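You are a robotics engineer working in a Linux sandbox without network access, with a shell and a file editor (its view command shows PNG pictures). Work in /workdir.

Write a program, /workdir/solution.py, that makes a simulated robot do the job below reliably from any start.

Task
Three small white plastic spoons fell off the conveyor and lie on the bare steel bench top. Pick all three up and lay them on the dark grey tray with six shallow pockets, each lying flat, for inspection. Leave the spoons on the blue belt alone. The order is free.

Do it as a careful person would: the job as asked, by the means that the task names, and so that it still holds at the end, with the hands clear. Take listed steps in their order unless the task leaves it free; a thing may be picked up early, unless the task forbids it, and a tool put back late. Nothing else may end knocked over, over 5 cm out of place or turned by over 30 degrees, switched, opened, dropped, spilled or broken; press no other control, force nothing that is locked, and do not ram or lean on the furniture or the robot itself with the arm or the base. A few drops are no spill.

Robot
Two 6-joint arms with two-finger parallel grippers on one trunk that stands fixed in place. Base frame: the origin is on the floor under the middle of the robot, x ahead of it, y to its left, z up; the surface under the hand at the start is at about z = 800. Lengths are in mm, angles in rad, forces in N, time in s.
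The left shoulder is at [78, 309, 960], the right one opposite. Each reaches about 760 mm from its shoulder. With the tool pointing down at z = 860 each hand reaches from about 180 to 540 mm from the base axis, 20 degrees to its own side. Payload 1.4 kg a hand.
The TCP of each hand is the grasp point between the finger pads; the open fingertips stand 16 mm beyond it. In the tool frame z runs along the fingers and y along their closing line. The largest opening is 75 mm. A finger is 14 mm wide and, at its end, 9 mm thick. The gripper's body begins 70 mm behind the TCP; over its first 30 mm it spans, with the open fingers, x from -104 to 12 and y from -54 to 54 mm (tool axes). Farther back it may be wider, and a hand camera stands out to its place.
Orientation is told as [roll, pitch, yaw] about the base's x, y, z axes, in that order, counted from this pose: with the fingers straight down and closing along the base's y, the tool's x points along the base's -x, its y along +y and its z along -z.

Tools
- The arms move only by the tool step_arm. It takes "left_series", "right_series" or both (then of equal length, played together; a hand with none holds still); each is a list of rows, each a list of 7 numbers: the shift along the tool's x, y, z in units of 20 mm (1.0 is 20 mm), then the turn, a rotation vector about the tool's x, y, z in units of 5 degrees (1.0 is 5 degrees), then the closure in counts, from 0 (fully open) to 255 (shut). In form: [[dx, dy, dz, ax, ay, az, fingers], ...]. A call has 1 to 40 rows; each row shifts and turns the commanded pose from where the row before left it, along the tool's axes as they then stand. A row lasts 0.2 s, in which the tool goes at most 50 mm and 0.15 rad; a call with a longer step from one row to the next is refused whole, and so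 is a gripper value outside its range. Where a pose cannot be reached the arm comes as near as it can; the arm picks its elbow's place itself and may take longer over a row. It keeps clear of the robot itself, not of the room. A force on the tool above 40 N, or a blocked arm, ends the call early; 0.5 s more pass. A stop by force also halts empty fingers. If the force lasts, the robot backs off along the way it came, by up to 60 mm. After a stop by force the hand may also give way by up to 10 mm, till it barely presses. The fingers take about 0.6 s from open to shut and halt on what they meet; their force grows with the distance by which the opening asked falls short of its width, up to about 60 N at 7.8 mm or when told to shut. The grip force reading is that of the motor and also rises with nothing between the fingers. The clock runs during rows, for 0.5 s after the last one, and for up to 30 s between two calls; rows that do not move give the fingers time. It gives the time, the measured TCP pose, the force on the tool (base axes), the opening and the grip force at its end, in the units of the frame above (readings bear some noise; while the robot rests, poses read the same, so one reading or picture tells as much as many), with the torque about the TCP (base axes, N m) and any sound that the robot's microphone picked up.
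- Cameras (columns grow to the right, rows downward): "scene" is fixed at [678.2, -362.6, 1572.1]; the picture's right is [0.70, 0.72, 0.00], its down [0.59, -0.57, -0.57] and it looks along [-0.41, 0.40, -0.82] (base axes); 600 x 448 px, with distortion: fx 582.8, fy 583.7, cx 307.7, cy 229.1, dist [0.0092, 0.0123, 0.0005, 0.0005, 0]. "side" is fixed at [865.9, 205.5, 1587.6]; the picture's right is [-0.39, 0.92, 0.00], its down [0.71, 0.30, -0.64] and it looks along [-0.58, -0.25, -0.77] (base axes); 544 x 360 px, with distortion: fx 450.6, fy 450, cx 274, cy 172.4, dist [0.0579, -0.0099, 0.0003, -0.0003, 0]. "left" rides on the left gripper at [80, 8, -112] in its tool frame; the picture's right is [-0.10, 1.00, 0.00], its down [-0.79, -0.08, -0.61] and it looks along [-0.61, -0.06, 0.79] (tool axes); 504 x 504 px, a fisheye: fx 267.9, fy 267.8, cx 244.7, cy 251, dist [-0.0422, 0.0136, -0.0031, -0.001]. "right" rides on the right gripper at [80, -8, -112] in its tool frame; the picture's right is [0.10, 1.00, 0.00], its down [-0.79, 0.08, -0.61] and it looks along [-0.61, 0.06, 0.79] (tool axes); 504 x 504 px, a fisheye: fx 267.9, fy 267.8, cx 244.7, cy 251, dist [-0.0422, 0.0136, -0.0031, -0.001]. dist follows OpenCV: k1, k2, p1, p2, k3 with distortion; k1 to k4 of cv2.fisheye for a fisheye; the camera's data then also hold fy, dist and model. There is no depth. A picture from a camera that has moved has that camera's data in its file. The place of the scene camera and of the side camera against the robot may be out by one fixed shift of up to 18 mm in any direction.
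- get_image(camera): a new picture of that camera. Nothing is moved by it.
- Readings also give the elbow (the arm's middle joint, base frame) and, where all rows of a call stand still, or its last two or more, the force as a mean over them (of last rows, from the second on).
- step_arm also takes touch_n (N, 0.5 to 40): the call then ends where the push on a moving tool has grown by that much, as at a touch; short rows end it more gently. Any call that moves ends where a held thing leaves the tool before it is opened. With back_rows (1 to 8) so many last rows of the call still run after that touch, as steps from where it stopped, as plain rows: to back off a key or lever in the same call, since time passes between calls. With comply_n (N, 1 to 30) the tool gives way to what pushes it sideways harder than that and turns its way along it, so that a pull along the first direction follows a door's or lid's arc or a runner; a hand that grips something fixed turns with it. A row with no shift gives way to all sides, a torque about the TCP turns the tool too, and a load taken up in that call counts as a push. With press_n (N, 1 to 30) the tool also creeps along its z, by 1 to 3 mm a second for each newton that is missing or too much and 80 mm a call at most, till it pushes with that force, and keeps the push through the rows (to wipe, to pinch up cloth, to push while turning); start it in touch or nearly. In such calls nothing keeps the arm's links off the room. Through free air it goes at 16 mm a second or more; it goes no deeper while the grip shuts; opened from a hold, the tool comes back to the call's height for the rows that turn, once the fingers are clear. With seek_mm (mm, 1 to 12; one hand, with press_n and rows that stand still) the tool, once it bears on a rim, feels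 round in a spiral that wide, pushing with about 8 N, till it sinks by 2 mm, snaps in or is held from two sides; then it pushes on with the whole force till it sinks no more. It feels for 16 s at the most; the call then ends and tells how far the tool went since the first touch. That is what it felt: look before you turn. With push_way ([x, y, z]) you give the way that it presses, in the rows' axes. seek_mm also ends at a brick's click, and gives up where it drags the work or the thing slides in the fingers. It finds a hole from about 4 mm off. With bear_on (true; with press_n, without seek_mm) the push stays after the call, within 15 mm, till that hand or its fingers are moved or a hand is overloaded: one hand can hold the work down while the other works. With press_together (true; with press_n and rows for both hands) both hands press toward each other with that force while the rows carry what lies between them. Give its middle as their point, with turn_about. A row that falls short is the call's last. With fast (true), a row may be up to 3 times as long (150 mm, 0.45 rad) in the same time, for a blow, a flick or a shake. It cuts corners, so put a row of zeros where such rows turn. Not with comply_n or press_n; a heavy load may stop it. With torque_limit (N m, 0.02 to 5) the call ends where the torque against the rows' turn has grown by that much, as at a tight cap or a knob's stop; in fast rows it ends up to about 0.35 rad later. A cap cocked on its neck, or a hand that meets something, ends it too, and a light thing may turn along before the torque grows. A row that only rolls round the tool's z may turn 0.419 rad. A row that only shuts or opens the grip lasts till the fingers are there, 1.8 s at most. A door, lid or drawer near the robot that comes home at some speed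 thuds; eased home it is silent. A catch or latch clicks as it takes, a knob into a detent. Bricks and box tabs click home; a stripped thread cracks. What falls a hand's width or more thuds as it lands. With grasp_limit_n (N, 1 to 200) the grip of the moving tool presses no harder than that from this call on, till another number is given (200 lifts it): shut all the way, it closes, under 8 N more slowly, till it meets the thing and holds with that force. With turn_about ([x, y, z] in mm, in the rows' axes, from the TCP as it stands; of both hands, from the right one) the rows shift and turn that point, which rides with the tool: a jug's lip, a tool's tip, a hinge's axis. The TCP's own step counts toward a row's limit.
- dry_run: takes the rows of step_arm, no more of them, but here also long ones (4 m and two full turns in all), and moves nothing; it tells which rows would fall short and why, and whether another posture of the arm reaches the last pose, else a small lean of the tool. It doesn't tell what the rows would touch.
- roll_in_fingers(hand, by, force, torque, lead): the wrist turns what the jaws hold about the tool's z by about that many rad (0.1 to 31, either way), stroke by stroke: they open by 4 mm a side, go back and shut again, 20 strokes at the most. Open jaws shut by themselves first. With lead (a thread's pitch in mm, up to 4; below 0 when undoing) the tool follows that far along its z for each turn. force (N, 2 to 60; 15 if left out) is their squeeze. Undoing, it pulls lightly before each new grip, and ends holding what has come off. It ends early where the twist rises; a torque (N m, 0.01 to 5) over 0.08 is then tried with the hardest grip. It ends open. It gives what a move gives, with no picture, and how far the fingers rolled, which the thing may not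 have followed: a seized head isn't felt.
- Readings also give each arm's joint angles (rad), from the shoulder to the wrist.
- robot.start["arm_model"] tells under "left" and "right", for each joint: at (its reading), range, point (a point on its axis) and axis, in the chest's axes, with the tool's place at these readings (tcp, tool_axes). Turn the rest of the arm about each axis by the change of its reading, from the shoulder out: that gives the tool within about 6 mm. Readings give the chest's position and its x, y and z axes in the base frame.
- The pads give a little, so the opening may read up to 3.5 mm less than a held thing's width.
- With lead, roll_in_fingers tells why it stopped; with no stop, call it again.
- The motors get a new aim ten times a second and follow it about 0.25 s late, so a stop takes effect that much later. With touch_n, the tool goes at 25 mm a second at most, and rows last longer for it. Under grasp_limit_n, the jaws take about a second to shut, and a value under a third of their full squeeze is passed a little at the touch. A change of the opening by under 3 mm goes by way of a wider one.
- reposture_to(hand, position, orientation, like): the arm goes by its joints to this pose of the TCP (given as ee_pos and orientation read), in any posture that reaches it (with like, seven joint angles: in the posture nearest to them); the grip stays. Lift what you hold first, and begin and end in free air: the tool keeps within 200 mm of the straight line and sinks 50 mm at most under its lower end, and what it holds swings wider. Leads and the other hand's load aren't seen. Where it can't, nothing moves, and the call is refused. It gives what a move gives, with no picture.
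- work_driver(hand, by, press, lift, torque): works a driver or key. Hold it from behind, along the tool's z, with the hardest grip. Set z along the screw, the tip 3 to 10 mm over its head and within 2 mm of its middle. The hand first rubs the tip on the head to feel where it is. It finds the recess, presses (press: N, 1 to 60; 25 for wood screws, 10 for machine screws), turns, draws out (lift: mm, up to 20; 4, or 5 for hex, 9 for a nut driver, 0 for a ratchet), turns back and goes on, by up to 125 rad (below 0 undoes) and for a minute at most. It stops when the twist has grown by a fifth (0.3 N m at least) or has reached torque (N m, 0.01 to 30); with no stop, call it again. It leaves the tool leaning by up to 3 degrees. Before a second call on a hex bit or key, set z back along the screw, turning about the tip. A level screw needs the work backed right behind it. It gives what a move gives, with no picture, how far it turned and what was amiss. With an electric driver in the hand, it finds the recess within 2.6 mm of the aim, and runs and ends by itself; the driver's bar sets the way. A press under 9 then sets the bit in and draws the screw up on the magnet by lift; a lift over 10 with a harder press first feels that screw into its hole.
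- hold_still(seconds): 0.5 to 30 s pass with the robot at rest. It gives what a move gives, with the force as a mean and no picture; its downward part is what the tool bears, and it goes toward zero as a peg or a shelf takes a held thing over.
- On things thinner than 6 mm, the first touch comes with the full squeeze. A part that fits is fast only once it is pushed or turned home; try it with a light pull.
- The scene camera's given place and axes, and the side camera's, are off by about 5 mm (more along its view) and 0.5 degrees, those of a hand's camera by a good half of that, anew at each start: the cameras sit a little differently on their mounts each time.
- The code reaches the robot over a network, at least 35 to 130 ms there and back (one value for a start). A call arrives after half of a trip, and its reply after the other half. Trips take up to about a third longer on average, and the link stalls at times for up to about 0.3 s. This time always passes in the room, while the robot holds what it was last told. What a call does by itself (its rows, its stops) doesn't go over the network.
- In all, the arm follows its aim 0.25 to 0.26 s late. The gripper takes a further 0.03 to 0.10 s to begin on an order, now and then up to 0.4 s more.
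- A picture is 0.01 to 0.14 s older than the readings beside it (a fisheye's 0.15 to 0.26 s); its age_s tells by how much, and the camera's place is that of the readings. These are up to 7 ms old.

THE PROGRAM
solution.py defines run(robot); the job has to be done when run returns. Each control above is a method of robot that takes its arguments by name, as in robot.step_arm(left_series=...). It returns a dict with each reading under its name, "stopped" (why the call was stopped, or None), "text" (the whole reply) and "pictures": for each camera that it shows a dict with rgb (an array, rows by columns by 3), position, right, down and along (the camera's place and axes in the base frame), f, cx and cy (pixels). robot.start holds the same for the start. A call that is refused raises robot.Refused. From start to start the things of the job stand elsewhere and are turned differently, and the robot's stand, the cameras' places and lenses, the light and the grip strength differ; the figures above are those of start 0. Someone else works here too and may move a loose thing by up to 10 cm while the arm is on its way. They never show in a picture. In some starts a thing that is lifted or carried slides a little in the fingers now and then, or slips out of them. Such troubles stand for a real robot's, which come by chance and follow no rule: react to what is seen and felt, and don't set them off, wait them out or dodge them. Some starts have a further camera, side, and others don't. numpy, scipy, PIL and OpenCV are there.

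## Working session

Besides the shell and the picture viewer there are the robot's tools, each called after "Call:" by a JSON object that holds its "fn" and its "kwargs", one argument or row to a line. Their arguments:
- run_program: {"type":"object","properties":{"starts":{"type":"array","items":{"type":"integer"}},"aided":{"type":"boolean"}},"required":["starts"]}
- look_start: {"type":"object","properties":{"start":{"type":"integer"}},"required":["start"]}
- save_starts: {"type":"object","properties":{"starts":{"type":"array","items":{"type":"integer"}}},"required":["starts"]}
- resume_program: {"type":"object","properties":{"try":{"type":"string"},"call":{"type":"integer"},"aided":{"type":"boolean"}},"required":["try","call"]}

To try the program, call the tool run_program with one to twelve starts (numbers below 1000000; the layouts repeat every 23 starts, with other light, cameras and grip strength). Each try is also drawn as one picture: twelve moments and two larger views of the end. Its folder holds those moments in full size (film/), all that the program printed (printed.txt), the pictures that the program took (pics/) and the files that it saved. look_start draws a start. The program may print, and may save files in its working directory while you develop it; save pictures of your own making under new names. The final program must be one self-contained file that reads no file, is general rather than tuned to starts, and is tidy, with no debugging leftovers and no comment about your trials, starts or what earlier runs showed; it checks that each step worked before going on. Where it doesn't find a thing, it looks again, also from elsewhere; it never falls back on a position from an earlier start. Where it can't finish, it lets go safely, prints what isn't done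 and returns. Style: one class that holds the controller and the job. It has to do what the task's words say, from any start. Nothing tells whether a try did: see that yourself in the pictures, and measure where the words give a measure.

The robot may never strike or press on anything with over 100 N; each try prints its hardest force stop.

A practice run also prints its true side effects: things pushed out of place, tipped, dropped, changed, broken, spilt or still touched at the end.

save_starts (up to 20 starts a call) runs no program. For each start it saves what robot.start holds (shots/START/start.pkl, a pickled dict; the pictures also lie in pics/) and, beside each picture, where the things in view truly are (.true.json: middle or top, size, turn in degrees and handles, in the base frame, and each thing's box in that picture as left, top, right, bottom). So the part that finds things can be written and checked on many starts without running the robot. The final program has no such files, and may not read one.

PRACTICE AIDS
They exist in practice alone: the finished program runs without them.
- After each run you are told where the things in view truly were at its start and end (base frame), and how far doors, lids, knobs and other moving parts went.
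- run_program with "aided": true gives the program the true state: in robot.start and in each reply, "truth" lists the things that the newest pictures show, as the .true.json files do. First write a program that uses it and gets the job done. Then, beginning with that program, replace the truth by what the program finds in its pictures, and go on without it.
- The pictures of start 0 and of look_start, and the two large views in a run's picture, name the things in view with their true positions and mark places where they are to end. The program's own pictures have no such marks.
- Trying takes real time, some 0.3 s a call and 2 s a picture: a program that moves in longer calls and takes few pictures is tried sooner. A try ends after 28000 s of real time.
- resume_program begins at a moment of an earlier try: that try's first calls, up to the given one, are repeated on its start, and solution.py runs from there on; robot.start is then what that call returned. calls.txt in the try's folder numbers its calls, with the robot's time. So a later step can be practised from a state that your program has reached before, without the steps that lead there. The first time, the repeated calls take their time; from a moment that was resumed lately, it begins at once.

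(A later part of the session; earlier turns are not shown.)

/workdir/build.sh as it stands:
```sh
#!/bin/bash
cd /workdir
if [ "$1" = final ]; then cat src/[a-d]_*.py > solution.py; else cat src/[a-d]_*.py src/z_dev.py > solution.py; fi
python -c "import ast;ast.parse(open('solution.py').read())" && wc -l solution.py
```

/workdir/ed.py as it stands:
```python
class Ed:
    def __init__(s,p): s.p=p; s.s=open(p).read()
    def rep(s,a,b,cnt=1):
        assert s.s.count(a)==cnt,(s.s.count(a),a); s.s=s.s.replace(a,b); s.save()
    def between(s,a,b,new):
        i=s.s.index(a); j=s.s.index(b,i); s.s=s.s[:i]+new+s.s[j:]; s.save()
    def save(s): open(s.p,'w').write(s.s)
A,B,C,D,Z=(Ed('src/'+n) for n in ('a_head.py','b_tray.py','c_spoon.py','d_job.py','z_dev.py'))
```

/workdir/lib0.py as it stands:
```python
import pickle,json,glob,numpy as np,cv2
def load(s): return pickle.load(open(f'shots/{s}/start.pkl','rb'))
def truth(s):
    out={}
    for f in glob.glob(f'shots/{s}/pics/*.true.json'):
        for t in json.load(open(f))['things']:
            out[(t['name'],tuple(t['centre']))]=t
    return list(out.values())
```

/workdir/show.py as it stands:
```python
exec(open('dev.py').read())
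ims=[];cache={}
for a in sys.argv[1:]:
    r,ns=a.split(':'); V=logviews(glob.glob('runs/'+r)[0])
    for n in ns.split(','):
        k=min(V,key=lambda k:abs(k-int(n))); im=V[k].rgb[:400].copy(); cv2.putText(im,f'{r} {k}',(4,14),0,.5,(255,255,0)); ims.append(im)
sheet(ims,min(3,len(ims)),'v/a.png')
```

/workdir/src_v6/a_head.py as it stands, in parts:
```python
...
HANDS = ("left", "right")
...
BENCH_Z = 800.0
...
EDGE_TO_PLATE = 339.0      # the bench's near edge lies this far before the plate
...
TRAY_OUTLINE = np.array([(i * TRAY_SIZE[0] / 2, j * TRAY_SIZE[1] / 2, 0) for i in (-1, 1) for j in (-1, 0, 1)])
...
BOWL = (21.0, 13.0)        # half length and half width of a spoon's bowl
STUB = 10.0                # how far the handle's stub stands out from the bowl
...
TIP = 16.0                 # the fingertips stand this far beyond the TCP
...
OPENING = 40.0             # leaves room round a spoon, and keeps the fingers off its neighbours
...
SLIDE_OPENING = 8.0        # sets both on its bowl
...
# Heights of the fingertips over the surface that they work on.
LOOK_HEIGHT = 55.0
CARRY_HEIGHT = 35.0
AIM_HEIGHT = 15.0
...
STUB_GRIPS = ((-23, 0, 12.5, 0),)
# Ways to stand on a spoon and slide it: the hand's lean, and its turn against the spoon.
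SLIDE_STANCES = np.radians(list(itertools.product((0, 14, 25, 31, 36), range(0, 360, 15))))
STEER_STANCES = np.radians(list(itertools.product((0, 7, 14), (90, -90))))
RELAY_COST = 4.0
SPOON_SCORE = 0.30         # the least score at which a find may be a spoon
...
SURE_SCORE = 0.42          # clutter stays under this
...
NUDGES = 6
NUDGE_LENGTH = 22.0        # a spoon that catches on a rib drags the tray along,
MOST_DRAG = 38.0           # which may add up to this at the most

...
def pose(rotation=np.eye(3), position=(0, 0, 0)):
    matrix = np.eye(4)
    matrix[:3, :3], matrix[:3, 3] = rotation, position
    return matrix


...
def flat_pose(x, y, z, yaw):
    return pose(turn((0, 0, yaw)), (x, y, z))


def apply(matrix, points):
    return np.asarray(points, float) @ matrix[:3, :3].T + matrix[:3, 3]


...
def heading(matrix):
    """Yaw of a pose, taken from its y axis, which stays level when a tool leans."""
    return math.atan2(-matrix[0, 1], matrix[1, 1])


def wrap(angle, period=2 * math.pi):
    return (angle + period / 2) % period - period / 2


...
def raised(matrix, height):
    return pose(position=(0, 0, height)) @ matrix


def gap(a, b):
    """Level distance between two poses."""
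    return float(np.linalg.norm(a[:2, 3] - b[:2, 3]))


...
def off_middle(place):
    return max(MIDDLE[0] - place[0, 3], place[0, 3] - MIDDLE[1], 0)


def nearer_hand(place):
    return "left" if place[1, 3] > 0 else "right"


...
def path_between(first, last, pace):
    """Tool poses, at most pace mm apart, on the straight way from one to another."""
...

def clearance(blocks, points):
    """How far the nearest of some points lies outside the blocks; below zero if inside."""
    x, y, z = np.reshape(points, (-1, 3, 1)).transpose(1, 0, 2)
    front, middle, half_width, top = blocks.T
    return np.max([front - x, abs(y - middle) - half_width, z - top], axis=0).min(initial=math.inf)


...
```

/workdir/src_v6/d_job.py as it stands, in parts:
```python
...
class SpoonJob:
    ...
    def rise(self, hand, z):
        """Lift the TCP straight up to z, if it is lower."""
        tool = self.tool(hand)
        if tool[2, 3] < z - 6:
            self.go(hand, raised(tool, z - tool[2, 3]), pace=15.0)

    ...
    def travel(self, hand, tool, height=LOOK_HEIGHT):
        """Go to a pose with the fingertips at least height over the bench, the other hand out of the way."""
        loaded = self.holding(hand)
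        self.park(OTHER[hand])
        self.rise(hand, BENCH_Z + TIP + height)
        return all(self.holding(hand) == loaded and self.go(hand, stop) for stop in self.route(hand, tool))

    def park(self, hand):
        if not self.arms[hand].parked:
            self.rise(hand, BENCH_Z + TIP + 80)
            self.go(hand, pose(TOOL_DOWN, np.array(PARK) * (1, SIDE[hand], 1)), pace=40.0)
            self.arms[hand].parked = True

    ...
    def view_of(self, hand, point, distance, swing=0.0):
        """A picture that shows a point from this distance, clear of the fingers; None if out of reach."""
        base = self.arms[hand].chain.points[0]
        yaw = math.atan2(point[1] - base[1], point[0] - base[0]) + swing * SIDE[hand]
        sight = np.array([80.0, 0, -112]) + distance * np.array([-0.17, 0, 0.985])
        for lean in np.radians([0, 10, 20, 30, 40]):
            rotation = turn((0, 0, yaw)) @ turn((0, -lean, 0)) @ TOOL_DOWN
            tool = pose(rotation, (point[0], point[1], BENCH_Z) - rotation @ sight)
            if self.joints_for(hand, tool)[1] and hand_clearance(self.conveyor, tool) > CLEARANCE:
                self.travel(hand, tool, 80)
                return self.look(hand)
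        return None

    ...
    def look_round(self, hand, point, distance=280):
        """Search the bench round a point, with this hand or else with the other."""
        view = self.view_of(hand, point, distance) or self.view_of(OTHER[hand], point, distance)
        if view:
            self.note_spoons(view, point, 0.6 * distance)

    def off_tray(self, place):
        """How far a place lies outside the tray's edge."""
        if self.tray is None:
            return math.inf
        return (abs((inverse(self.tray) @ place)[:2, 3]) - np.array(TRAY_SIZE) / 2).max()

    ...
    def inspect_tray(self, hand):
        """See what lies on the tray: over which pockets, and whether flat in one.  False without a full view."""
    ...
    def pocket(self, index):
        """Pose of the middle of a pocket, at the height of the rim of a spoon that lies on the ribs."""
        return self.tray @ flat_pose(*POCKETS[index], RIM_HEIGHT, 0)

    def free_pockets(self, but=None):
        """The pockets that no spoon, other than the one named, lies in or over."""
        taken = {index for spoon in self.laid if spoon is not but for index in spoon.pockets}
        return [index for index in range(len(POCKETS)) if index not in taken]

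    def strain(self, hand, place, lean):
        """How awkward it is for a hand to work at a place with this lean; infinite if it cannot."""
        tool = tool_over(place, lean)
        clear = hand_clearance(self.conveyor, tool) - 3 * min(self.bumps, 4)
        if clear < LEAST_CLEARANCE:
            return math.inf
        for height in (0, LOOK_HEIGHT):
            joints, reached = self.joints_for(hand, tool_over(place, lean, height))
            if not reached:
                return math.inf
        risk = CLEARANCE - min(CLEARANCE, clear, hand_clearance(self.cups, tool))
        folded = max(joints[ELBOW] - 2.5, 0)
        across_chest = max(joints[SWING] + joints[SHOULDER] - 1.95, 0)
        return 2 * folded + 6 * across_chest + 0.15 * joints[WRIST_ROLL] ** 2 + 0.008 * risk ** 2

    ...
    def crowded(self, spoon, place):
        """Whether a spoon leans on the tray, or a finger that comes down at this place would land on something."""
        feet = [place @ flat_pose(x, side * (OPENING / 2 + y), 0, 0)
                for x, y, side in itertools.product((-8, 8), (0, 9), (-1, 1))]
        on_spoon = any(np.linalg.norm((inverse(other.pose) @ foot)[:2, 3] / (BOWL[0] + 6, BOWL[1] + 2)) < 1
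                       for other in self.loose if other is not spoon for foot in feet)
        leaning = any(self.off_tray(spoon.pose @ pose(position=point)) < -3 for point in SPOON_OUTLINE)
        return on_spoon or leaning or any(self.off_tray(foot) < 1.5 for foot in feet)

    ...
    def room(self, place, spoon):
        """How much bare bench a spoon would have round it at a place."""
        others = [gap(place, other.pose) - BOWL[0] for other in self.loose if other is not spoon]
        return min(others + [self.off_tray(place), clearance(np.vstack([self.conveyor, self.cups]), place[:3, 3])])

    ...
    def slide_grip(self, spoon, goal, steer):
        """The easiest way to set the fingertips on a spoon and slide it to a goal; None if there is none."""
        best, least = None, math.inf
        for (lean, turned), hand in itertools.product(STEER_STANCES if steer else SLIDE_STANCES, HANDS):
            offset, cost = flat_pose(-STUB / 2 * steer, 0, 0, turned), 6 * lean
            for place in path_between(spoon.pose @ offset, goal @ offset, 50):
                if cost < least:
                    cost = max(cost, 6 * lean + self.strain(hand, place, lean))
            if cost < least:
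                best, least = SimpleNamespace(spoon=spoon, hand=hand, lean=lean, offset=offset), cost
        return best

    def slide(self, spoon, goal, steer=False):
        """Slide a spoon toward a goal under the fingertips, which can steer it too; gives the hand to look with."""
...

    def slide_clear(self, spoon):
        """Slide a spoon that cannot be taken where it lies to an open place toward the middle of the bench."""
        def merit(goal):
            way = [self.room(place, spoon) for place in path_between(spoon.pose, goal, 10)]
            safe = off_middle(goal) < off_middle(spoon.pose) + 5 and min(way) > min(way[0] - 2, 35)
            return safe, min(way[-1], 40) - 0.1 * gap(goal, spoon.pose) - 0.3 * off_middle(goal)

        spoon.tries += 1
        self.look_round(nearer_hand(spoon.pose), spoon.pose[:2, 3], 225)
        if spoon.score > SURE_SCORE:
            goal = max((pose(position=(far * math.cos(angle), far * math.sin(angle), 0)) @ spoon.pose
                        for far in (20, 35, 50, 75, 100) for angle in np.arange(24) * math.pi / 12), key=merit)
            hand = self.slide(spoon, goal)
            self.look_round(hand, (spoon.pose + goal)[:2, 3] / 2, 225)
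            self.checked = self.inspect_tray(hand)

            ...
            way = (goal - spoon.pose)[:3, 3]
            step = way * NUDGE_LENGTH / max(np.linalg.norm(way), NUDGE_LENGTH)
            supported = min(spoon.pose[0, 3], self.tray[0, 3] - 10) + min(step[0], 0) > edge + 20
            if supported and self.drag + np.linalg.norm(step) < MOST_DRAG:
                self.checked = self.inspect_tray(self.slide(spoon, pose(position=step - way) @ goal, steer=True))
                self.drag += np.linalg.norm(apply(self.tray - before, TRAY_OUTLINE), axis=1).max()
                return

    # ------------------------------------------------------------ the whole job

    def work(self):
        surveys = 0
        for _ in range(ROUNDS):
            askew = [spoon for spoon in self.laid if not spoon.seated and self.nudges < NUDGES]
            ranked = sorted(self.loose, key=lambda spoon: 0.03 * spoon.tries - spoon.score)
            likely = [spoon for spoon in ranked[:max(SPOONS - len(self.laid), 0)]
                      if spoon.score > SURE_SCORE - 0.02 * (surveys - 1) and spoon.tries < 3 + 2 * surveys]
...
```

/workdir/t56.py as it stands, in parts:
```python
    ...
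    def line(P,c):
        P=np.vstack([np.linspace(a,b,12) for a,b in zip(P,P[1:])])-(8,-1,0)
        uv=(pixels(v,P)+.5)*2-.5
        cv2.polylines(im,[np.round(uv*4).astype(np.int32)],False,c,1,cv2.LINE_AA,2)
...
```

View /workdir/v/a.png

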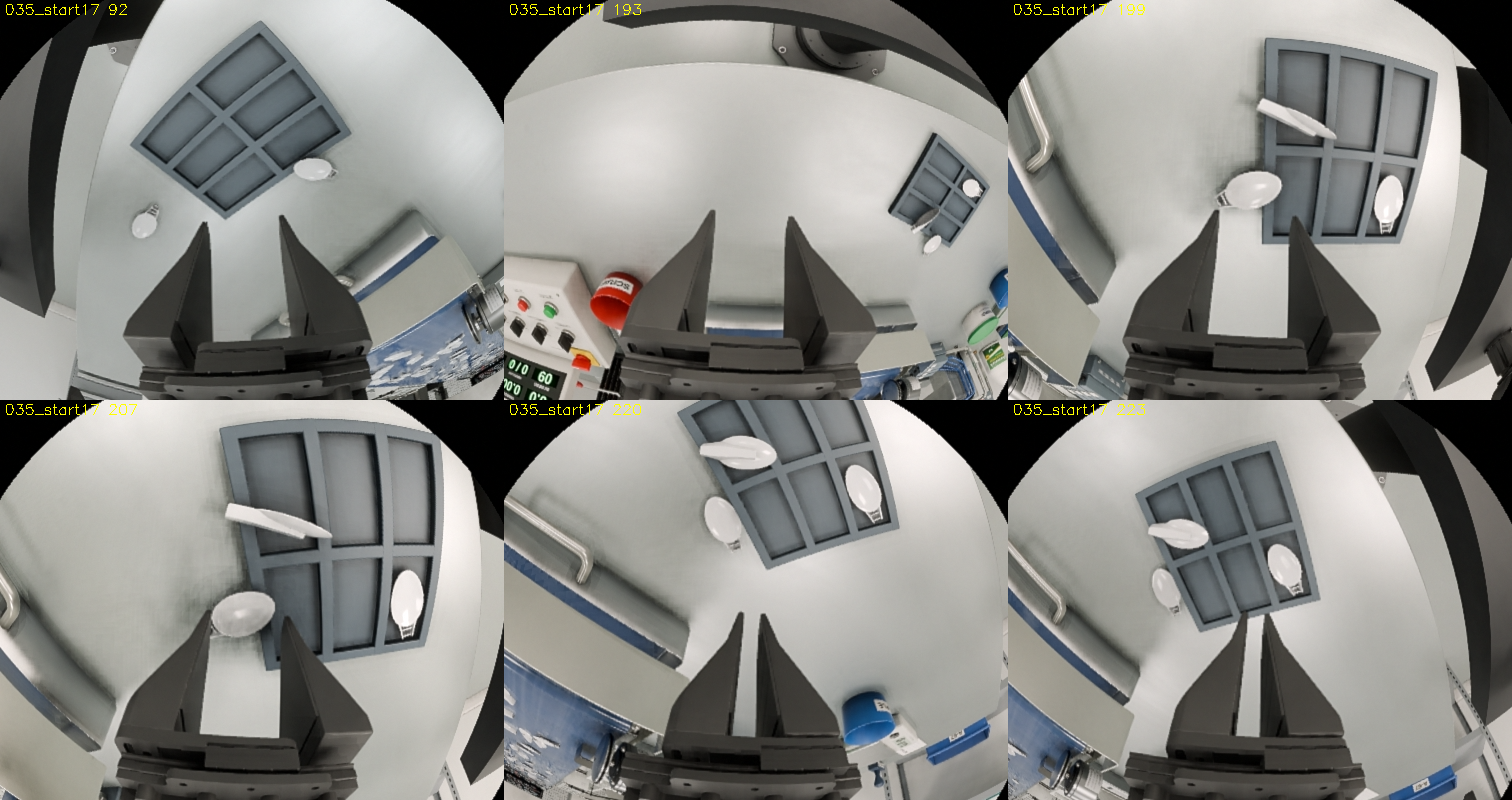

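```bash
cd /workdir && cat t40.py && cat > e10.py <<'EOF'
from ed import *
A.rep('''LOOK_HEIGHT = 55.0
''','''TRAVEL_HEIGHT = 80.0
LOOK_HEIGHT = 55.0
''')
A.rep('''# Ways to stand on a spoon and slide it: the hand's lean, and its turn against the spoon.
SLIDE_STANCES = np.radians(list(itertools.product((0, 14, 25, 31, 36), range(0, 360, 15))))
STEER_STANCES = np.radians(list(itertools.product((0, 7, 14), (90, -90))))
''','''# Ways to stand on a spoon and slide it: the hand's lean, its turn against the spoon, and where along the spoon.
SLIDE_STANCES = list(itertools.product(np.radians((0, 14, 25, 31, 36)), np.radians(range(0, 360, 15)), (0, -12)))
STEER_STANCES = list(itertools.product(np.radians((0, 7, 14)), np.radians((90, -90)), (-STUB / 2,)))
''')
A.rep('''NUDGE_LENGTH = 22.0        # a spoon that catches on a rib drags the tray along,
''','''NUDGE_LENGTH = 22.0        # a spoon that is slid on or beside the tray can drag it along,
''')
A.rep('''def clearance(blocks, points):''','''def footprint(place, opening):
    """The corners of the fingertips of a hand that stands at a place."""
    return [place @ pose(position=(x, side * (opening / 2 + y), 0))
            for x, y, side in itertools.product((-8, 8), (0, 9), (-1, 1))]


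def clearance(blocks, points):''')
D.rep('''self.rise(hand, BENCH_Z + TIP + 80)''','''self.rise(hand, BENCH_Z + TIP + TRAVEL_HEIGHT)''')
D.rep('''self.travel(hand, tool, 80)''','''self.travel(hand, tool, TRAVEL_HEIGHT)''')
D.rep('''        for height in (0, LOOK_HEIGHT):''','''        for height in (0, TRAVEL_HEIGHT):''')
D.rep('''        feet = [place @ flat_pose(x, side * (OPENING / 2 + y), 0, 0)
                for x, y, side in itertools.product((-8, 8), (0, 9), (-1, 1))]
''','''        feet = footprint(place, OPENING)
''')
D.between('''        for (lean, turned), hand in itertools.product(STEER_STANCES''','''            if cost < least:
                best, least''','''        for (lean, turned, along), hand in itertools.product(STEER_STANCES if steer else SLIDE_STANCES, HANDS):
            offset = flat_pose(along, 0, 0, turned)
            near_rim = 0 if steer else max(5 - min(map(self.off_tray, footprint(spoon.pose @ offset, SLIDE_OPENING))), 0)
            cost = base = 6 * lean + 0.05 * abs(along) + 0.5 * near_rim
            for place in path_between(spoon.pose @ offset, goal @ offset, 50):
                if cost < least:
                    cost = max(cost, base + self.strain(hand, place, lean))
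''')
D.between('''    def slide_clear(self, spoon):''','''    # ------------------------------------------------------------ the whole job''','''    def check_drag(self, hand):
        """Look at the tray after a nudge, and add up how far it has been dragged."""
        before, self.checked = self.tray, self.inspect_tray(hand)
        self.drag += np.linalg.norm(apply(self.tray - before, TRAY_OUTLINE), axis=1).max()

    def slide_clear(self, spoon):
        """Slide a spoon that cannot be taken where it lies to an open place toward the middle of the bench."""
        def merit(goal):
            way = [self.room(place, spoon) for place in path_between(spoon.pose, goal, 10)]
            safe = off_middle(goal) < max(off_middle(spoon.pose) + 5, 25) and min(way) > min(way[0] - 2, 35)
            return safe, min(way[-1], 40) - 0.1 * gap(goal, spoon.pose) - 0.3 * off_middle(goal)

        spoon.tries += 1
        self.look_round(nearer_hand(spoon.pose), spoon.pose[:2, 3], 225)
        by_tray = self.off_tray(spoon.pose) < BOWL[0] + 5
        if spoon.score > SURE_SCORE and not (by_tray and self.drag + NUDGE_LENGTH > MOST_DRAG + 8):
            lengths = (NUDGE_LENGTH,) if by_tray else (20, 35, 50, 75, 100)
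            goal = max((pose(position=(far * math.cos(angle), far * math.sin(angle), 0)) @ spoon.pose
                        for far in lengths for angle in np.arange(24) * math.pi / 12), key=merit)
            hand = self.slide(spoon, goal)
            self.check_drag(hand)
            self.look_round(hand, (spoon.pose + goal)[:2, 3] / 2, 225)

    def seat(self, spoon):
        """Nudge a spoon that lies askew on the tray toward a free pocket, unless that puts the tray at risk."""
        def effort(goal):
            return gap(goal, spoon.pose) + 40 * abs(wrap(heading(goal) - heading(spoon.pose)))

        self.nudges += 1
        spoon.pose = raised(spoon.pose, 4)
        edge = self.conveyor[0, 0] - EDGE_TO_PLATE
        goals = [self.pocket(index) @ flat_pose(0, 0, 0, turned) @ flat_pose(STUB / 2, 0, 0, 0)
                 for index in self.free_pockets(but=spoon) for turned in (0, math.pi)]
        for goal in sorted(goals, key=effort):
            way = (goal - spoon.pose)[:3, 3]
            step = way * NUDGE_LENGTH / max(np.linalg.norm(way), NUDGE_LENGTH)
            supported = min(spoon.pose[0, 3], self.tray[0, 3] - 10) + min(step[0], 0) > edge + 20
            if supported and self.drag + np.linalg.norm(step) < MOST_DRAG:
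                self.check_drag(self.slide(spoon, pose(position=step - way) @ goal, steer=True))
                return

''')
EOF
python e10.py && ./build.sh && time python t40.py
```

```text
import sys
exec(open('dev.py').read()); exec(open('src/d_job.py').read())
def world(n):
    T=truth(n)
    c=[x for x in T if x['name']=='catch tray']
    if c: cx,cy=c[0]['centre'][:2]
    else:
        s=[x for x in T if x['name']=='scrap cup']; cx,cy=(s[0]['centre'][0]+79,s[0]['centre'][1]+314) if s else (704,-171)
    tr=[x for x in T if x['name']=='sample tray'][0]
    sp=[flat_pose(*x['centre'][:2],805.5,math.radians(x['yaw']))@flat_pose(5,0,0,0) for x in T if x['name']=='plastic spoon' and x['centre'][2]<810]
    return cx-55,cy,flat_pose(*tr['centre'][:2],811,math.radians(tr['yaw'])),sp
def clear(tool,wall,cy):
    h=np.vstack([FINGER_POINTS+(0,20,0),BODY_POINTS]); B=apply(tool,np.vstack([h,h*(1,-1,1)])); return np.maximum(np.maximum(wall-B[:,0],B[:,2]-935),abs(B[:,1]-cy)-200).min()
def sim(n,off=(0,0),verbose=True):
    wall,cy,tray,sp=world(n); sh=pose(position=(*off,0))
    j=SpoonJob(SimpleNamespace(start=load(n))); j.tray=sh@tray; j.conveyor=CONVEYOR_BLOCKS+(wall+off[0]-2,cy+off[1],0,0)
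    j.loose=[SimpleNamespace(pose=sh@p,score=.6,tries=0,flipped=False) for p in sp]
    out=[]
    for k in range(6):
        if not j.loose: break
        g=j.plan(j.loose)
        if not g: out.append('NONE'); break
        c=clear(inverse(sh)@tool_for(g,0),wall,cy)
        t='%s(%.0f,%.0f) L%.0f T%.0f c%.1f cl%.0f'%(g.hand[0],*g.spoon.pose[:2,3],math.degrees(g.lean),math.degrees(heading(g.offset)),g.cost,c)
        j.forget(g.spoon)
        if g.relay:
            p=j.free_spot(g); t+=' RELAY(%.0f,%.0f)'%tuple(p[:2,3]); j.loose.append(SimpleNamespace(pose=p@inverse(g.offset),score=.6,tries=0,flipped=False))
        else:
            s,i,tu=j.best_pocket(g.hand,g.lean); j.laid.append(SimpleNamespace(pockets=[i],seated=True))
            t+=' >%d cl%.0f'%(i,clear(inverse(sh)@tool_over(j.pocket(i)@flat_pose(0,0,0,tu),g.lean),wall,cy))
        out.append(t)
    print(n,'|',' | '.join(out),flush=True)
if __name__=='__main__':
    off=tuple(map(float,sys.argv[1:3])) or (0,0)
    for n in range(23): sim(n,off)
1383 solution.py
0 | l(543,150) L14 T-0 c0.8 cl49 >3 cl192 | r(377,-264) L0 T180 c0.3 cl157 >4 cl159 | r(397,-157) L7 T-0 c0.5 cl148 >0 cl203
1 | r(398,-184) L14 T180 c1.1 cl103 >5 cl95 | r(289,-182) L25 T180 c1.7 cl235 >4 cl112 | l(304,37) L0 T-0 c0.2 cl217 >3 cl76
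2 | r(467,-162) L0 T180 c2.9 cl26 >5 cl76 | r(345,-210) L14 T-0 c1.0 cl108 >2 cl26 | l(431,173) L0 T-0 c0.2 cl33 >3 cl68
3 | r(332,-270) L0 T180 c0.2 cl137 >2 cl68 | r(274,56) L0 T180 c0.1 cl213 >1 cl72 | r(267,-317) L0 T-0 c0.0 cl177 >0 cl77
4 | l(239,74) L0 T180 c0.2 cl202 >0 cl132 | r(387,-174) L0 T180 c0.1 cl57 >2 cl134 | r(348,-317) L0 T180 c0.1 cl92 >1 cl133
5 | r(432,-94) L7 T-0 c0.6 cl61 >5 cl110 | l(465,235) L0 T180 c0.2 cl49 >3 cl95 | l(297,9) L0 T180 c0.2 cl190 >4 cl97
6 | r(493,-82) L7 T180 c0.6 cl47 >5 cl277 | r(417,-157) L0 T180 c0.2 cl67 >4 cl238 | l(377,164) L0 T180 c0.1 cl114 >2 cl279
7 | l(388,197) L7 T-0 c0.6 cl122 >2 cl106 | r(281,-76) L0 T180 c0.2 cl253 >3 cl43 | r(479,-241) L0 T180 c0.4 cl35 >0 cl114
8 | r(470,-62) L7 T-0 c3.5 cl24 >4 cl198 | l(411,86) L0 T180 c0.4 cl52 >2 cl271 | r(339,-263) L0 T180 c0.4 cl125 >1 cl212
9 | r(457,-261) L0 T-0 c0.2 cl95 >5 cl252 | l(395,233) L7 T180 c0.6 cl173 >4 cl216 | r(393,-319) L0 T-0 c0.2 cl158 >3 cl174
10 | r(343,-233) L0 T-0 c0.5 cl196 >5 cl167 | r(358,-73) L0 T-0 c0.4 cl187 >4 cl161 | l(424,241) L0 T-0 c0.3 cl131 >0 cl84
11 | r(323,-262) L0 T-0 c0.4 cl193 >5 cl185 | r(326,-153) L0 T-0 c0.4 cl157 >2 cl154 | l(415,225) L0 T-0 c0.2 cl98 >4 cl123
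12 | r(324,-101) L0 T-0 c0.3 cl172 >0 cl158 | r(373,-225) L0 T180 c0.3 cl110 >1 cl156 | l(505,177) L0 T-0 c0.2 cl40 >5 cl83
13 | l(316,286) L0 T180 c0.3 cl222 >0 cl92 | r(343,-205) L0 T-0 c0.2 cl157 >2 cl122 | r(282,-124) L0 T180 c0.4 cl208 >5 cl189
14 | r(527,-97) L20 T-20 c3.4 cl62 >3 cl170 | l(338,206) L0 T180 c0.3 cl202 >2 cl161 | r(392,-235) L0 T-0 c0.2 cl144 >4 cl121
15 | r(465,-194) L7 T-0 c0.8 cl27 >2 cl139 | r(332,-206) L0 T180 c0.3 cl150 >1 cl105 | l(337,111) L0 T-0 c0.2 cl145 >3 cl128
16 | l(532,225) L30 T-0 c1.9 cl138 >2 cl130 | r(335,-133) L0 T180 c0.4 cl203 >0 cl69 | r(429,-293) L7 T180 c0.7 cl133 >1 cl83
17 | r(270,-301) L0 T180 c0.2 cl212 >5 cl171 | l(348,140) L0 T180 c0.1 cl114 >2 cl219 | r(286,-177) L0 T180 c0.1 cl195 >4 cl133
18 | r(502,-139) L30 T-0 c1.8 cl29 >3 cl124 | l(401,225) L0 T180 c0.4 cl160 >2 cl129 | r(358,-241) L0 T180 c0.4 cl149 >0 cl143
19 | r(408,-48) L0 T-0 c0.4 cl133 >0 cl125 | r(345,-242) L14 T180 c0.9 cl161 >3 cl75 | l(425,179) L0 T-0 c0.2 cl114 >5 cl44
20 | l(568,137) L25 T180 c1.4 cl46 >0 cl114 | r(491,-191) L20 T-0 c1.3 cl23 >2 cl106 | r(360,-281) L0 T180 c0.3 cl122 >5 cl145
21 | r(492,-250) L20 T-0 c1.1 cl32 >0 cl232 | l(359,168) L0 T180 c0.5 cl172 >1 cl195 | r(386,-270) L0 T-0 c0.1 cl98 >2 cl153
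22 | l(461,127) L30 T180 c1.6 cl28 >0 cl128 | r(321,-257) L0 T180 c0.3 cl112 >5 cl213 | r(394,-226) L0 T180 c0.3 cl38 >4 cl189
real	2m50.074s
user	2m50.098s
sys	0m0.120s
```

```bash
cd /workdir && grep -n -E 'STOP|BUMP|DROPPED|FAILED' runs/035_start11/trace.txt | cut -c1-170 | head -30; cat > t65.py <<'EOF'
exec(open('dev.py').read())
# force against elbow angle over all logged drives
rows=[]
for f in sorted(glob.glob('runs/0[23]*/log.pkl')):
    try: L=pickle.load(open(f,'rb'))
    except Exception as e: continue
    last=None
    for t,o in L:
        if t=='step_arm': last=o
        if t=='drive' and last is not None and 'press_n' not in o['k']:
            h=o['hand']; q=o['q']+o['got']
            rows.append((q[2],np.linalg.norm(last[h+'_ft_force']),bool(last['stopped']) and 'left the tool' not in last['stopped'],np.linalg.norm(last[h+'_ft_torque']),f,o['n'],o['q'][2]))
e=np.array([r[0] for r in rows]); F=np.array([r[1] for r in rows]); S=np.array([r[2] for r in rows]); T=np.array([r[3] for r in rows])
for a,b in zip([0,.3,.4,.5,.6,.7,.8,1,1.3,1.6,2],[.3,.4,.5,.6,.7,.8,1,1.3,1.6,2,3.2]):
    m=(e>=a)&(e<b)
    if m.any(): print(a,b,m.sum(),'F med %.1f p90 %.1f max %.1f stops %d Tmax %.2f'%(np.median(F[m]),np.percentile(F[m],90),F[m].max(),S[m].sum(),T[m].max()), len({r[4] for r,k in zip(rows,m) if k}))
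for r in rows:
    if r[0]<0.6: print('%.2f from %.2f F %.0f %s %s %d'%(r[0],r[6],r[1],r[2],r[4][5:-8],r[5]))
EOF
python t65.py | head -80
```

```text
35:DROPPED at tray coords [-16.35  30.92]
76:DROPPED at tray coords [-35.25 -46.07]
77:[147-147 t235 cpu0.0] bumped BUMP [-12.0, -8.4, -4.1] [0.46, -0.78, 0.03]
78:[147-147 t235 cpu0.0] bumped BUMP [-12.0, -8.4, -4.1] [0.46, -0.78, 0.03]
79:[147-147 t235 cpu0.0] bumped BUMP [-12.0, -8.4, -4.1] [0.46, -0.78, 0.03]
80:[146-147 t235 cpu0.0] go FAILED right (448.8 -17.0 871.0 -25) [-28.7 -18.9  -8.4] [-4.5  7.2 -0. ] deg
81:[148-148 t236 cpu0.0] bumped BUMP [-11.1, -7.3, -4.4] [0.51, -0.83, 0.03]
82:[148-148 t236 cpu0.0] bumped BUMP [-11.1, -7.3, -4.4] [0.51, -0.83, 0.03]
84:[149-149 t237 cpu0.0] bumped BUMP [-25.3, -16.6, -10.8] [0.98, -1.5, 0.01]
85:[149-149 t237 cpu0.0] bumped BUMP [-25.3, -16.6, -10.8] [0.98, -1.5, 0.01]
86:[149-149 t237 cpu0.0] bumped BUMP [-25.3, -16.6, -10.8] [0.98, -1.5, 0.01]
87:[148-149 t237 cpu0.0] go FAILED right (480.1 3.5 896.0 -25) [-15.1  -9.2  19.1] [-1.9  3.1 -0. ] deg
88:   STOP 150 stopped in row 1 (right hand): the force on the tool passed its limit at 40 N (the readings are from after the stop); the commanded pose is now the me
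89:[150-150 t238 cpu0.0] bumped BUMP [11.3, 7.6, -0.8] [0.07, -0.11, -0.02]
90:[150-150 t238 cpu0.0] bumped BUMP [11.3, 7.6, -0.8] [0.07, -0.11, -0.02]
91:[149-150 t238 cpu0.0] go FAILED right (428.1 -32.0 965.0 36) [-71.5 -46.7 104. ] [ -8.6 -15.1  58.8] deg
93:   STOP 155 stopped in row 1 (right hand): the force on the tool passed its limit at 40 N (the readings are from after the stop); the commanded pose is now the me
94:[155-155 t249 cpu0.0] bumped BUMP [7.4, 4.0, -0.4] [-0.02, -0.05, 0.03]
95:[155-155 t249 cpu0.0] bumped BUMP [7.4, 4.0, -0.4] [-0.02, -0.05, 0.03]
96:[154-155 t249 cpu0.0] go FAILED right (408.2 8.4 929.3 42) [-88.1  -3.9  59.1] [-9.2 -5.6 65.5] deg
98:   STOP 160 stopped in row 3 (right hand): the force on the tool passed its limit at 40 N (the readings are from after the stop); the commanded pose is now the me
99:[160-160 t253 cpu0.0] bumped BUMP [9.9, 6.3, 1.2] [-0.08, -0.03, 0.01]
100:[160-160 t253 cpu0.0] bumped BUMP [9.9, 6.3, 1.2] [-0.08, -0.03, 0.01]
101:[159-160 t253 cpu0.0] go FAILED right (417.6 12.1 929.3 41) [-73.8  -0.6  40.7] [-9.8 -4.2 57.8] deg
115:DROPPED at tray coords [-36.38  52.22]
144:   STOP 262 stopped in row 12 (right hand): the held thing left the tool; the commanded pose is now the measured one
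0.3 0.4 1 F med 7.1 p90 7.1 max 7.1 stops 0 Tmax 0.04 1
0.4 0.5 18 F med 10.7 p90 30.9 max 39.3 stops 3 Tmax 1.79 6
0.5 0.6 18 F med 6.8 p90 14.1 max 14.2 stops 0 Tmax 0.13 10
0.6 0.7 45 F med 8.2 p90 14.9 max 16.6 stops 0 Tmax 0.15 24
0.7 0.8 121 F med 8.6 p90 14.1 max 16.5 stops 0 Tmax 0.16 30
0.8 1 641 F med 6.7 p90 12.3 max 15.2 stops 0 Tmax 0.18 45
1 1.3 1339 F med 5.1 p90 10.6 max 14.7 stops 0 Tmax 0.23 45
1.3 1.6 1226 F med 3.7 p90 7.9 max 11.4 stops 0 Tmax 0.84 44
1.6 2 1739 F med 3.4 p90 6.4 max 15.5 stops 0 Tmax 0.62 45
2 3.2 650 F med 3.1 p90 6.4 max 28.3 stops 0 Tmax 0.82 34
0.50 from 0.84 F 11 False 022_start53 160
0.59 from 0.66 F 6 False 024_start58 37
0.55 from 0.61 F 3 False 024_start59 44
0.56 from 1.03 F 13 False 024_start59 120
0.56 from 0.83 F 5 False 024_start59 152
0.56 from 0.56 F 7 False 024_start59 153
0.58 from 0.56 F 5 False 024_start59 154
0.58 from 1.05 F 3 False 024_start62 16
0.46 from 0.80 F 12 False 024_start62 80
0.58 from 1.07 F 14 False 025_start108 14
0.47 from 0.84 F 10 False 025_start108 81
0.59 from 0.93 F 5 False 031_start43 324
0.57 from 1.11 F 2 False 032_start0 99
0.56 from 1.02 F 12 False 032_start43 189
0.47 from 0.80 F 13 False 033_start1 335
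0.60 from 1.06 F 5 False 033_start1 343
0.52 from 1.10 F 13 False 033_start1 355
0.53 from 1.12 F 14 False 033_start1 392
0.59 from 1.07 F 14 False 033_start1 400
0.54 from 0.70 F 2 False 033_start1 470
0.57 from 1.09 F 10 False 033_start2 39
0.49 from 0.81 F 9 False 033_start3 359
0.50 from 0.49 F 4 False 033_start3 360
0.50 from 0.50 F 3 False 033_start3 361
0.45 from 0.50 F 1 False 033_start3 362
0.49 from 0.45 F 3 False 033_start3 363
0.49 from 0.49 F 1 False 033_start3 364
0.35 from 0.77 F 7 False 034_start7 319
0.58 from 0.88 F 10 False 034_start7 361
0.48 from 0.71 F 15 False 035_start11 147
0.42 from 0.47 F 32 False 035_start11 149
0.46 from 0.42 F 14 True 035_start11 150
0.41 from 0.45 F 30 False 035_start11 154
0.43 from 0.41 F 8 True 035_start11 155
0.44 from 0.43 F 10 False 035_start11 159
0.45 from 0.44 F 12 True 035_start11 160
0.41 from 0.45 F 39 False 035_start11 164
```

```bash
cd /workdir && cat > t66.py <<'EOF'
exec(open('dev.py').read()); exec(open('src/d_job.py').read())
L=pickle.load(open('runs/035_start11/log.pkl','rb'))
st=L[0][1]
for x in st['truth']:
    if x['centre'][2]<1100 and x['name']!='plastic spoon': print(x['name'],x['centre'],x.get('size'))
print(np.array(st['arm_model']['right']['range']))
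n=0
for t,o in L[1:]:
    if t in('view','drive'): continue
    n+=1
    if 145<=n<=166 and 'right_ee_pos' in o: print(n,t,o['right_ee_pos'],o['right_orientation'],o['right_joint angles'],o['right_ft_force'],o['right_ft_torque'])
EOF
python t66.py; grep survey runs/035_start11/trace.txt | cut -c1-120; python show.py 035_start11:145,153,158,163
```

```text
sample tray [398.0, 6.0, 805.0] [152.0, 124.0, 11.0]
sample cup [490.0, 350.0, 828.0] [84.0, 82.0, 55.0]
measuring wheel [715.0, 44.0, 932.0] None
tub lid [615.0, 355.0, 856.0] [106.0, 106.0, 10.0]
encoder arm [731.0, 81.0, 929.0] None
tare key [477.0, 457.0, 836.0] None
batch tub [615.0, 355.0, 829.0] [98.0, 98.0, 57.0]
scrap cup [575.0, -435.0, 828.0] [84.0, 82.0, 55.0]
catch tray [654.0, -121.0, 825.0] [370.0, 201.0, 50.0]
[[-2.58309  3.01942]
 [-1.53589  2.05949]
 [ 0.       0.     ]
 [ 0.03491  3.05433]
 [-1.53589  1.53589]
 [ 0.03491  3.10669]
 [-2.05949  2.05949]]
145 step_arm [461.5, 1.5, 845.3] [0.061, -0.033, -0.449] [0.567, 1.094, 0.0, 0.695, 1.281, 1.567, 1.016] [-11.2, -7.3, -0.7] [0.0, -0.07, 0.07]
146 step_arm [455.8, -2.0, 836.3] [0.035, -0.017, -0.449] [0.569, 1.105, 0.0, 0.714, 1.286, 1.567, 1.016] [-3.6, -2.2, -1.2] [0.0, 0.0, 0.05]
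147 step_arm [484.2, 17.2, 882.3] [0.162, -0.094, -0.456] [0.571, 1.133, 0.0, 0.478, 1.344, 1.567, 1.019] [-12.0, -8.4, -4.1] [0.46, -0.78, 0.03]
148 step_arm [486.7, 18.8, 884.5] [0.173, -0.101, -0.457] [0.571, 1.131, 0.0, 0.473, 1.337, 1.567, 1.019] [-11.1, -7.3, -4.4] [0.51, -0.83, 0.03]
149 step_arm [501.6, 28.1, 881.0] [0.227, -0.134, -0.463] [0.569, 1.168, 0.0, 0.422, 1.29, 1.567, 1.018] [-25.3, -16.6, -10.8] [0.98, -1.5, 0.01]
150 step_arm [506.1, 30.2, 865.2] [0.228, -0.138, -0.464] [0.569, 1.178, 0.0, 0.464, 1.23, 1.569, 1.018] [11.3, 7.6, -0.8] [0.07, -0.11, -0.02]
151 hold_still [502.0, 27.7, 873.0] [0.22, -0.131, -0.464] [0.569, 1.169, 0.0, 0.45, 1.267, 1.569, 1.019] [1.3, 0.1, -1.0] [0.04, -0.11, 0.0]
152 hold_still [502.0, 27.7, 873.0] [0.22, -0.131, -0.464] [0.569, 1.169, 0.0, 0.45, 1.267, 1.569, 1.019] [0.9, 1.0, -0.6] [0.03, -0.04, 0.01]
154 step_arm [503.5, 28.3, 894.5] [0.246, -0.145, -0.468] [0.569, 1.147, 0.0, 0.412, 1.297, 1.566, 1.018] [-25.0, -15.4, -7.7] [0.25, -0.49, -0.01]
155 step_arm [502.8, 27.6, 874.2] [0.222, -0.131, -0.464] [0.567, 1.175, 0.0, 0.435, 1.276, 1.567, 1.018] [7.4, 4.0, -0.4] [-0.02, -0.05, 0.03]
156 hold_still [500.3, 26.0, 873.1] [0.211, -0.124, -0.463] [0.567, 1.176, 0.0, 0.435, 1.288, 1.567, 1.018] [8.7, 6.5, 0.6] [-0.01, 0.04, 0.03]
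157 hold_still [500.3, 25.9, 873.2] [0.211, -0.124, -0.463] [0.567, 1.176, 0.0, 0.435, 1.288, 1.567, 1.018] [9.4, 5.0, -0.6] [-0.04, 0.04, 0.0]
159 step_arm [499.0, 23.9, 899.3] [0.234, -0.138, -0.468] [0.565, 1.124, 0.0, 0.436, 1.312, 1.567, 1.018] [-8.0, -4.4, -3.5] [0.06, -0.17, -0.02]
160 step_arm [497.8, 27.7, 893.3] [0.232, -0.171, -0.344] [0.578, 1.127, 0.0, 0.45, 1.276, 1.564, 0.902] [9.9, 6.3, 1.2] [-0.08, -0.03, 0.01]
161 hold_still [494.4, 25.6, 887.5] [0.213, -0.157, -0.342] [0.578, 1.136, 0.0, 0.454, 1.288, 1.564, 0.902] [9.7, 5.4, 0.5] [-0.07, 0.06, 0.05]
162 hold_still [494.4, 25.6, 887.5] [0.213, -0.157, -0.342] [0.578, 1.136, 0.0, 0.454, 1.288, 1.564, 0.902] [8.6, 6.4, 0.8] [-0.02, 0.07, 0.01]
164 step_arm [501.0, 29.1, 900.4] [0.248, -0.182, -0.347] [0.576, 1.138, 0.0, 0.407, 1.292, 1.562, 0.902] [-30.9, -20.7, -12.7] [0.31, -0.51, 0.02]
165 step_arm [419.5, 11.3, 922.5] [0.018, -0.183, 0.101] [0.693, 0.878, 0.0, 0.78, 1.321, 1.658, 0.583] [10.9, 8.8, 3.0] [0.0, 0.07, -0.04]
166 step_arm [429.3, 23.0, 939.3] [0.068, -0.258, 0.091] [0.7, 0.848, 0.0, 0.771, 1.271, 1.66, 0.588] [3.2, 1.4, 3.2] [0.05, 0.04, 0.04]
[0-39 t47 cpu65.5] survey [ 588. -124.] [[510.0, -432.0, 42.0], [443.0, 346.0, 42.0]] (407.6 222.9 805.5 -16)0.75/0 (314
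```

View /workdir/v/a.png

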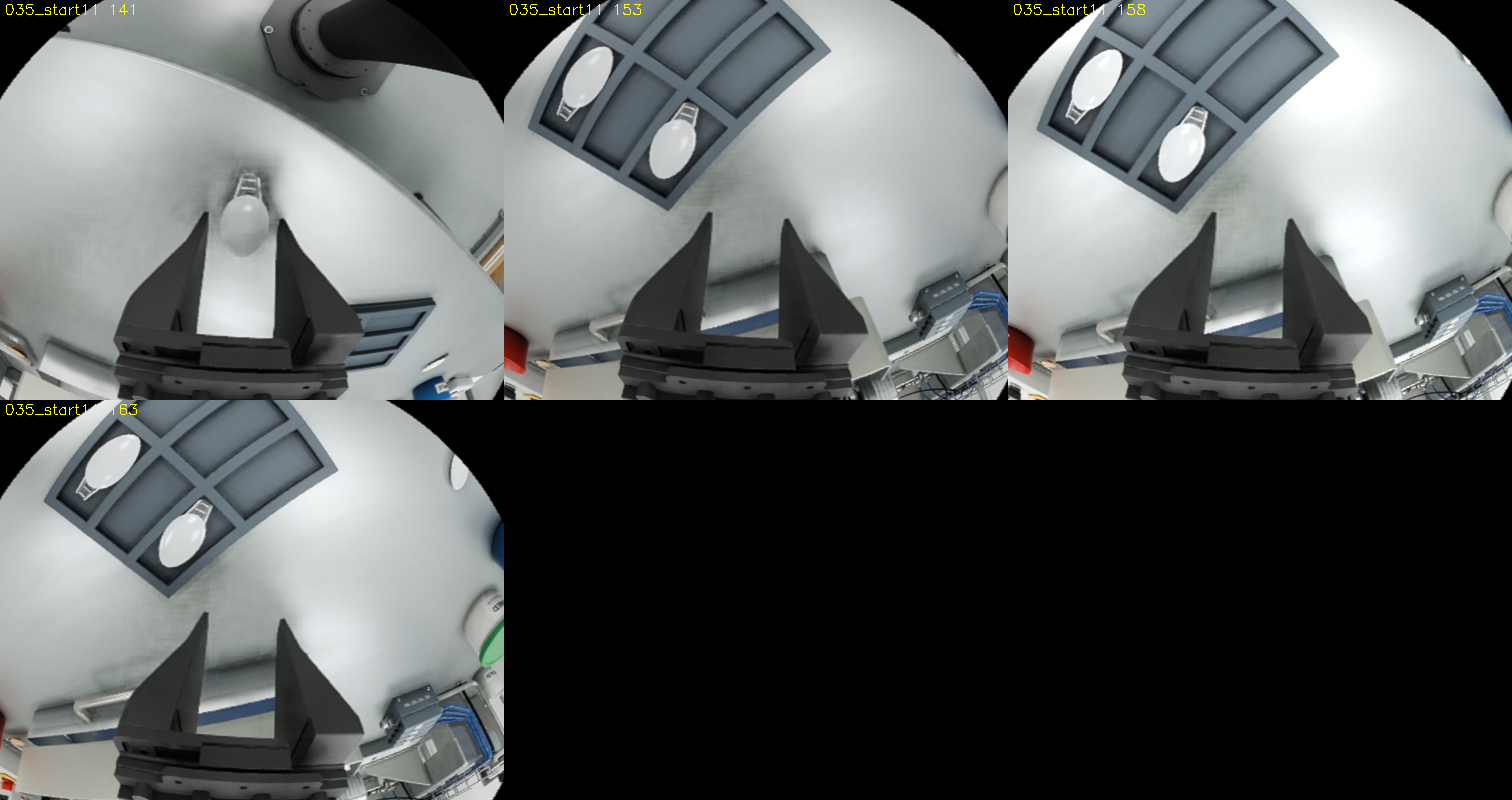

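```bash
cd /workdir && cat > t67.py <<'EOF'
exec(open('dev.py').read())
rows=[]
for f in sorted(glob.glob('runs/0[23]*/log.pkl')):
    try: L=pickle.load(open(f,'rb'))
    except Exception as e: continue
    last=None
    for t,o in L:
        if t=='step_arm': last=o
        if t=='drive' and last is not None and 'press_n' not in o['k']:
            h=o['hand']; q=o['q']+o['got']; w=o['q']+o['change']
            rows.append((h=='left',w[3],q[3],q[4],q[5],q[2],np.linalg.norm(last[h+'_ft_torque']),bool(last['stopped']),f[5:-8],o['n']))
pickle.dump(rows,open('wrist.pkl','wb'))
R=np.array([r[:8] for r in rows],float)
im=np.full((700,1400,3),255,np.uint8)
for l,w,p,y,r,e,T,s in R:
    if w<0.9: continue
    c=(0,0,255) if (w-p>0.05 and not s) else (0,160,0)
    cv2.circle(im,(int(350+700*(1-l)+r*160),int(690-(w-0.9)*1000)),3,c,-1)
for v in np.arange(0.9,1.55,.1): cv2.putText(im,'%.1f'%v,(0,int(690-(v-0.9)*1000)),0,.5,(0,0,0)); cv2.line(im,(30,int(690-(v-0.9)*1000)),(1400,int(690-(v-0.9)*1000)),(200,200,200))
for l in (0,1):
    for r in (-2,-1,0,1,2): cv2.putText(im,str(r),(int(345+700*l+r*160),20),0,.5,(0,0,0))
cv2.imwrite('v/a.png',im)
for r in rows:
    if r[1]-r[2]>0.04 and r[1]>1 and not r[7]: print('L' if r[0] else 'R','want %.2f got %.2f yaw %.2f roll %.2f elbow %.2f T %.2f'%r[1:7],r[8:])
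EOF
python t67.py | head -50
```

```text
L want 1.38 got 1.12 yaw 1.80 roll 0.72 elbow 0.66 T 0.08 ('022_start47', 92)
L want 1.38 got 1.12 yaw 1.80 roll 0.72 elbow 0.66 T 0.10 ('022_start47', 93)
L want 1.38 got 1.12 yaw 1.80 roll 0.72 elbow 0.66 T 0.08 ('022_start47', 94)
L want 1.38 got 1.12 yaw 1.80 roll 0.72 elbow 0.66 T 0.07 ('022_start47', 95)
L want 1.38 got 1.12 yaw 1.80 roll 0.72 elbow 0.66 T 0.06 ('022_start47', 96)
L want 1.38 got 1.12 yaw 1.80 roll 0.72 elbow 0.66 T 0.06 ('022_start47', 97)
L want 1.17 got 1.07 yaw 1.53 roll 0.10 elbow 1.43 T 0.02 ('032_start0', 262)
L want 1.17 got 1.07 yaw 1.58 roll 0.04 elbow 1.36 T 0.08 ('032_start43', 269)
R want 1.05 got 0.97 yaw 1.57 roll 0.24 elbow 1.46 T 0.07 ('033_start0', 113)
R want 1.32 got 1.28 yaw 1.30 roll 0.46 elbow 1.75 T 0.07 ('033_start1', 90)
R want 1.15 got 1.04 yaw 1.33 roll 0.45 elbow 1.87 T 0.04 ('033_start1', 113)
L want 1.21 got 1.17 yaw 1.55 roll -0.08 elbow 0.59 T 0.12 ('033_start1', 400)
R want 1.26 got 1.21 yaw 1.21 roll 0.78 elbow 1.64 T 0.05 ('033_start2', 120)
R want 1.05 got 0.95 yaw 1.60 roll -0.05 elbow 2.03 T 0.33 ('033_start3', 243)
R want 1.05 got 0.96 yaw 1.60 roll -0.09 elbow 2.00 T 0.09 ('033_start3', 244)
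R want 1.05 got 0.97 yaw 1.60 roll -0.08 elbow 1.97 T 0.07 ('033_start3', 245)
R want 1.21 got 1.13 yaw 1.58 roll -0.04 elbow 1.99 T 0.09 ('033_start3', 267)
L want 1.01 got 0.92 yaw 1.52 roll 0.48 elbow 1.57 T 0.09 ('033_start3', 334)
R want 1.22 got 1.17 yaw 1.96 roll -1.16 elbow 1.45 T 0.07 ('033_start5', 67)
R want 1.22 got 1.18 yaw 1.96 roll -1.16 elbow 1.44 T 0.10 ('033_start5', 104)
R want 1.22 got 1.15 yaw 1.97 roll -1.16 elbow 1.47 T 0.07 ('033_start5', 142)
R want 1.21 got 1.14 yaw 1.97 roll -1.17 elbow 1.47 T 0.05 ('033_start5', 179)
L want 1.18 got 1.09 yaw 1.57 roll -1.76 elbow 1.25 T 0.09 ('034_start10', 194)
L want 1.23 got 1.16 yaw 1.52 roll -0.61 elbow 1.14 T 0.09 ('034_start4', 129)
R want 1.43 got 1.32 yaw 1.54 roll -0.04 elbow 0.79 T 0.07 ('034_start4', 218)
R want 1.19 got 1.09 yaw 1.55 roll -0.07 elbow 1.32 T 0.08 ('034_start4', 287)
R want 1.11 got 1.00 yaw 1.56 roll 1.06 elbow 1.44 T 0.09 ('034_start7', 175)
L want 1.33 got 1.26 yaw 1.54 roll -0.08 elbow 0.97 T 0.08 ('034_start7', 267)
L want 1.02 got 0.94 yaw 1.55 roll 0.14 elbow 1.16 T 0.09 ('034_start7', 296)
L want 1.33 got 1.25 yaw 1.62 roll 1.27 elbow 0.93 T 0.09 ('035_start11', 97)
R want 1.45 got 1.34 yaw 1.57 roll 1.02 elbow 0.48 T 0.91 ('035_start11', 147)
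R want 1.46 got 1.29 yaw 1.57 roll 1.02 elbow 0.42 T 1.79 ('035_start11', 149)
R want 1.45 got 1.30 yaw 1.57 roll 1.02 elbow 0.41 T 0.55 ('035_start11', 154)
R want 1.46 got 1.31 yaw 1.57 roll 1.02 elbow 0.44 T 0.18 ('035_start11', 159)
R want 1.41 got 1.29 yaw 1.56 roll 0.90 elbow 0.41 T 0.60 ('035_start11', 164)
R want 1.40 got 1.32 yaw 1.59 roll -0.27 elbow 0.76 T 0.12 ('035_start17', 216)
L want 1.24 got 1.19 yaw 1.54 roll 0.74 elbow 1.27 T 0.09 ('035_start6', 233)
R want 1.11 got 1.05 yaw 1.55 roll 0.69 elbow 1.48 T 0.07 ('035_start6', 300)
```

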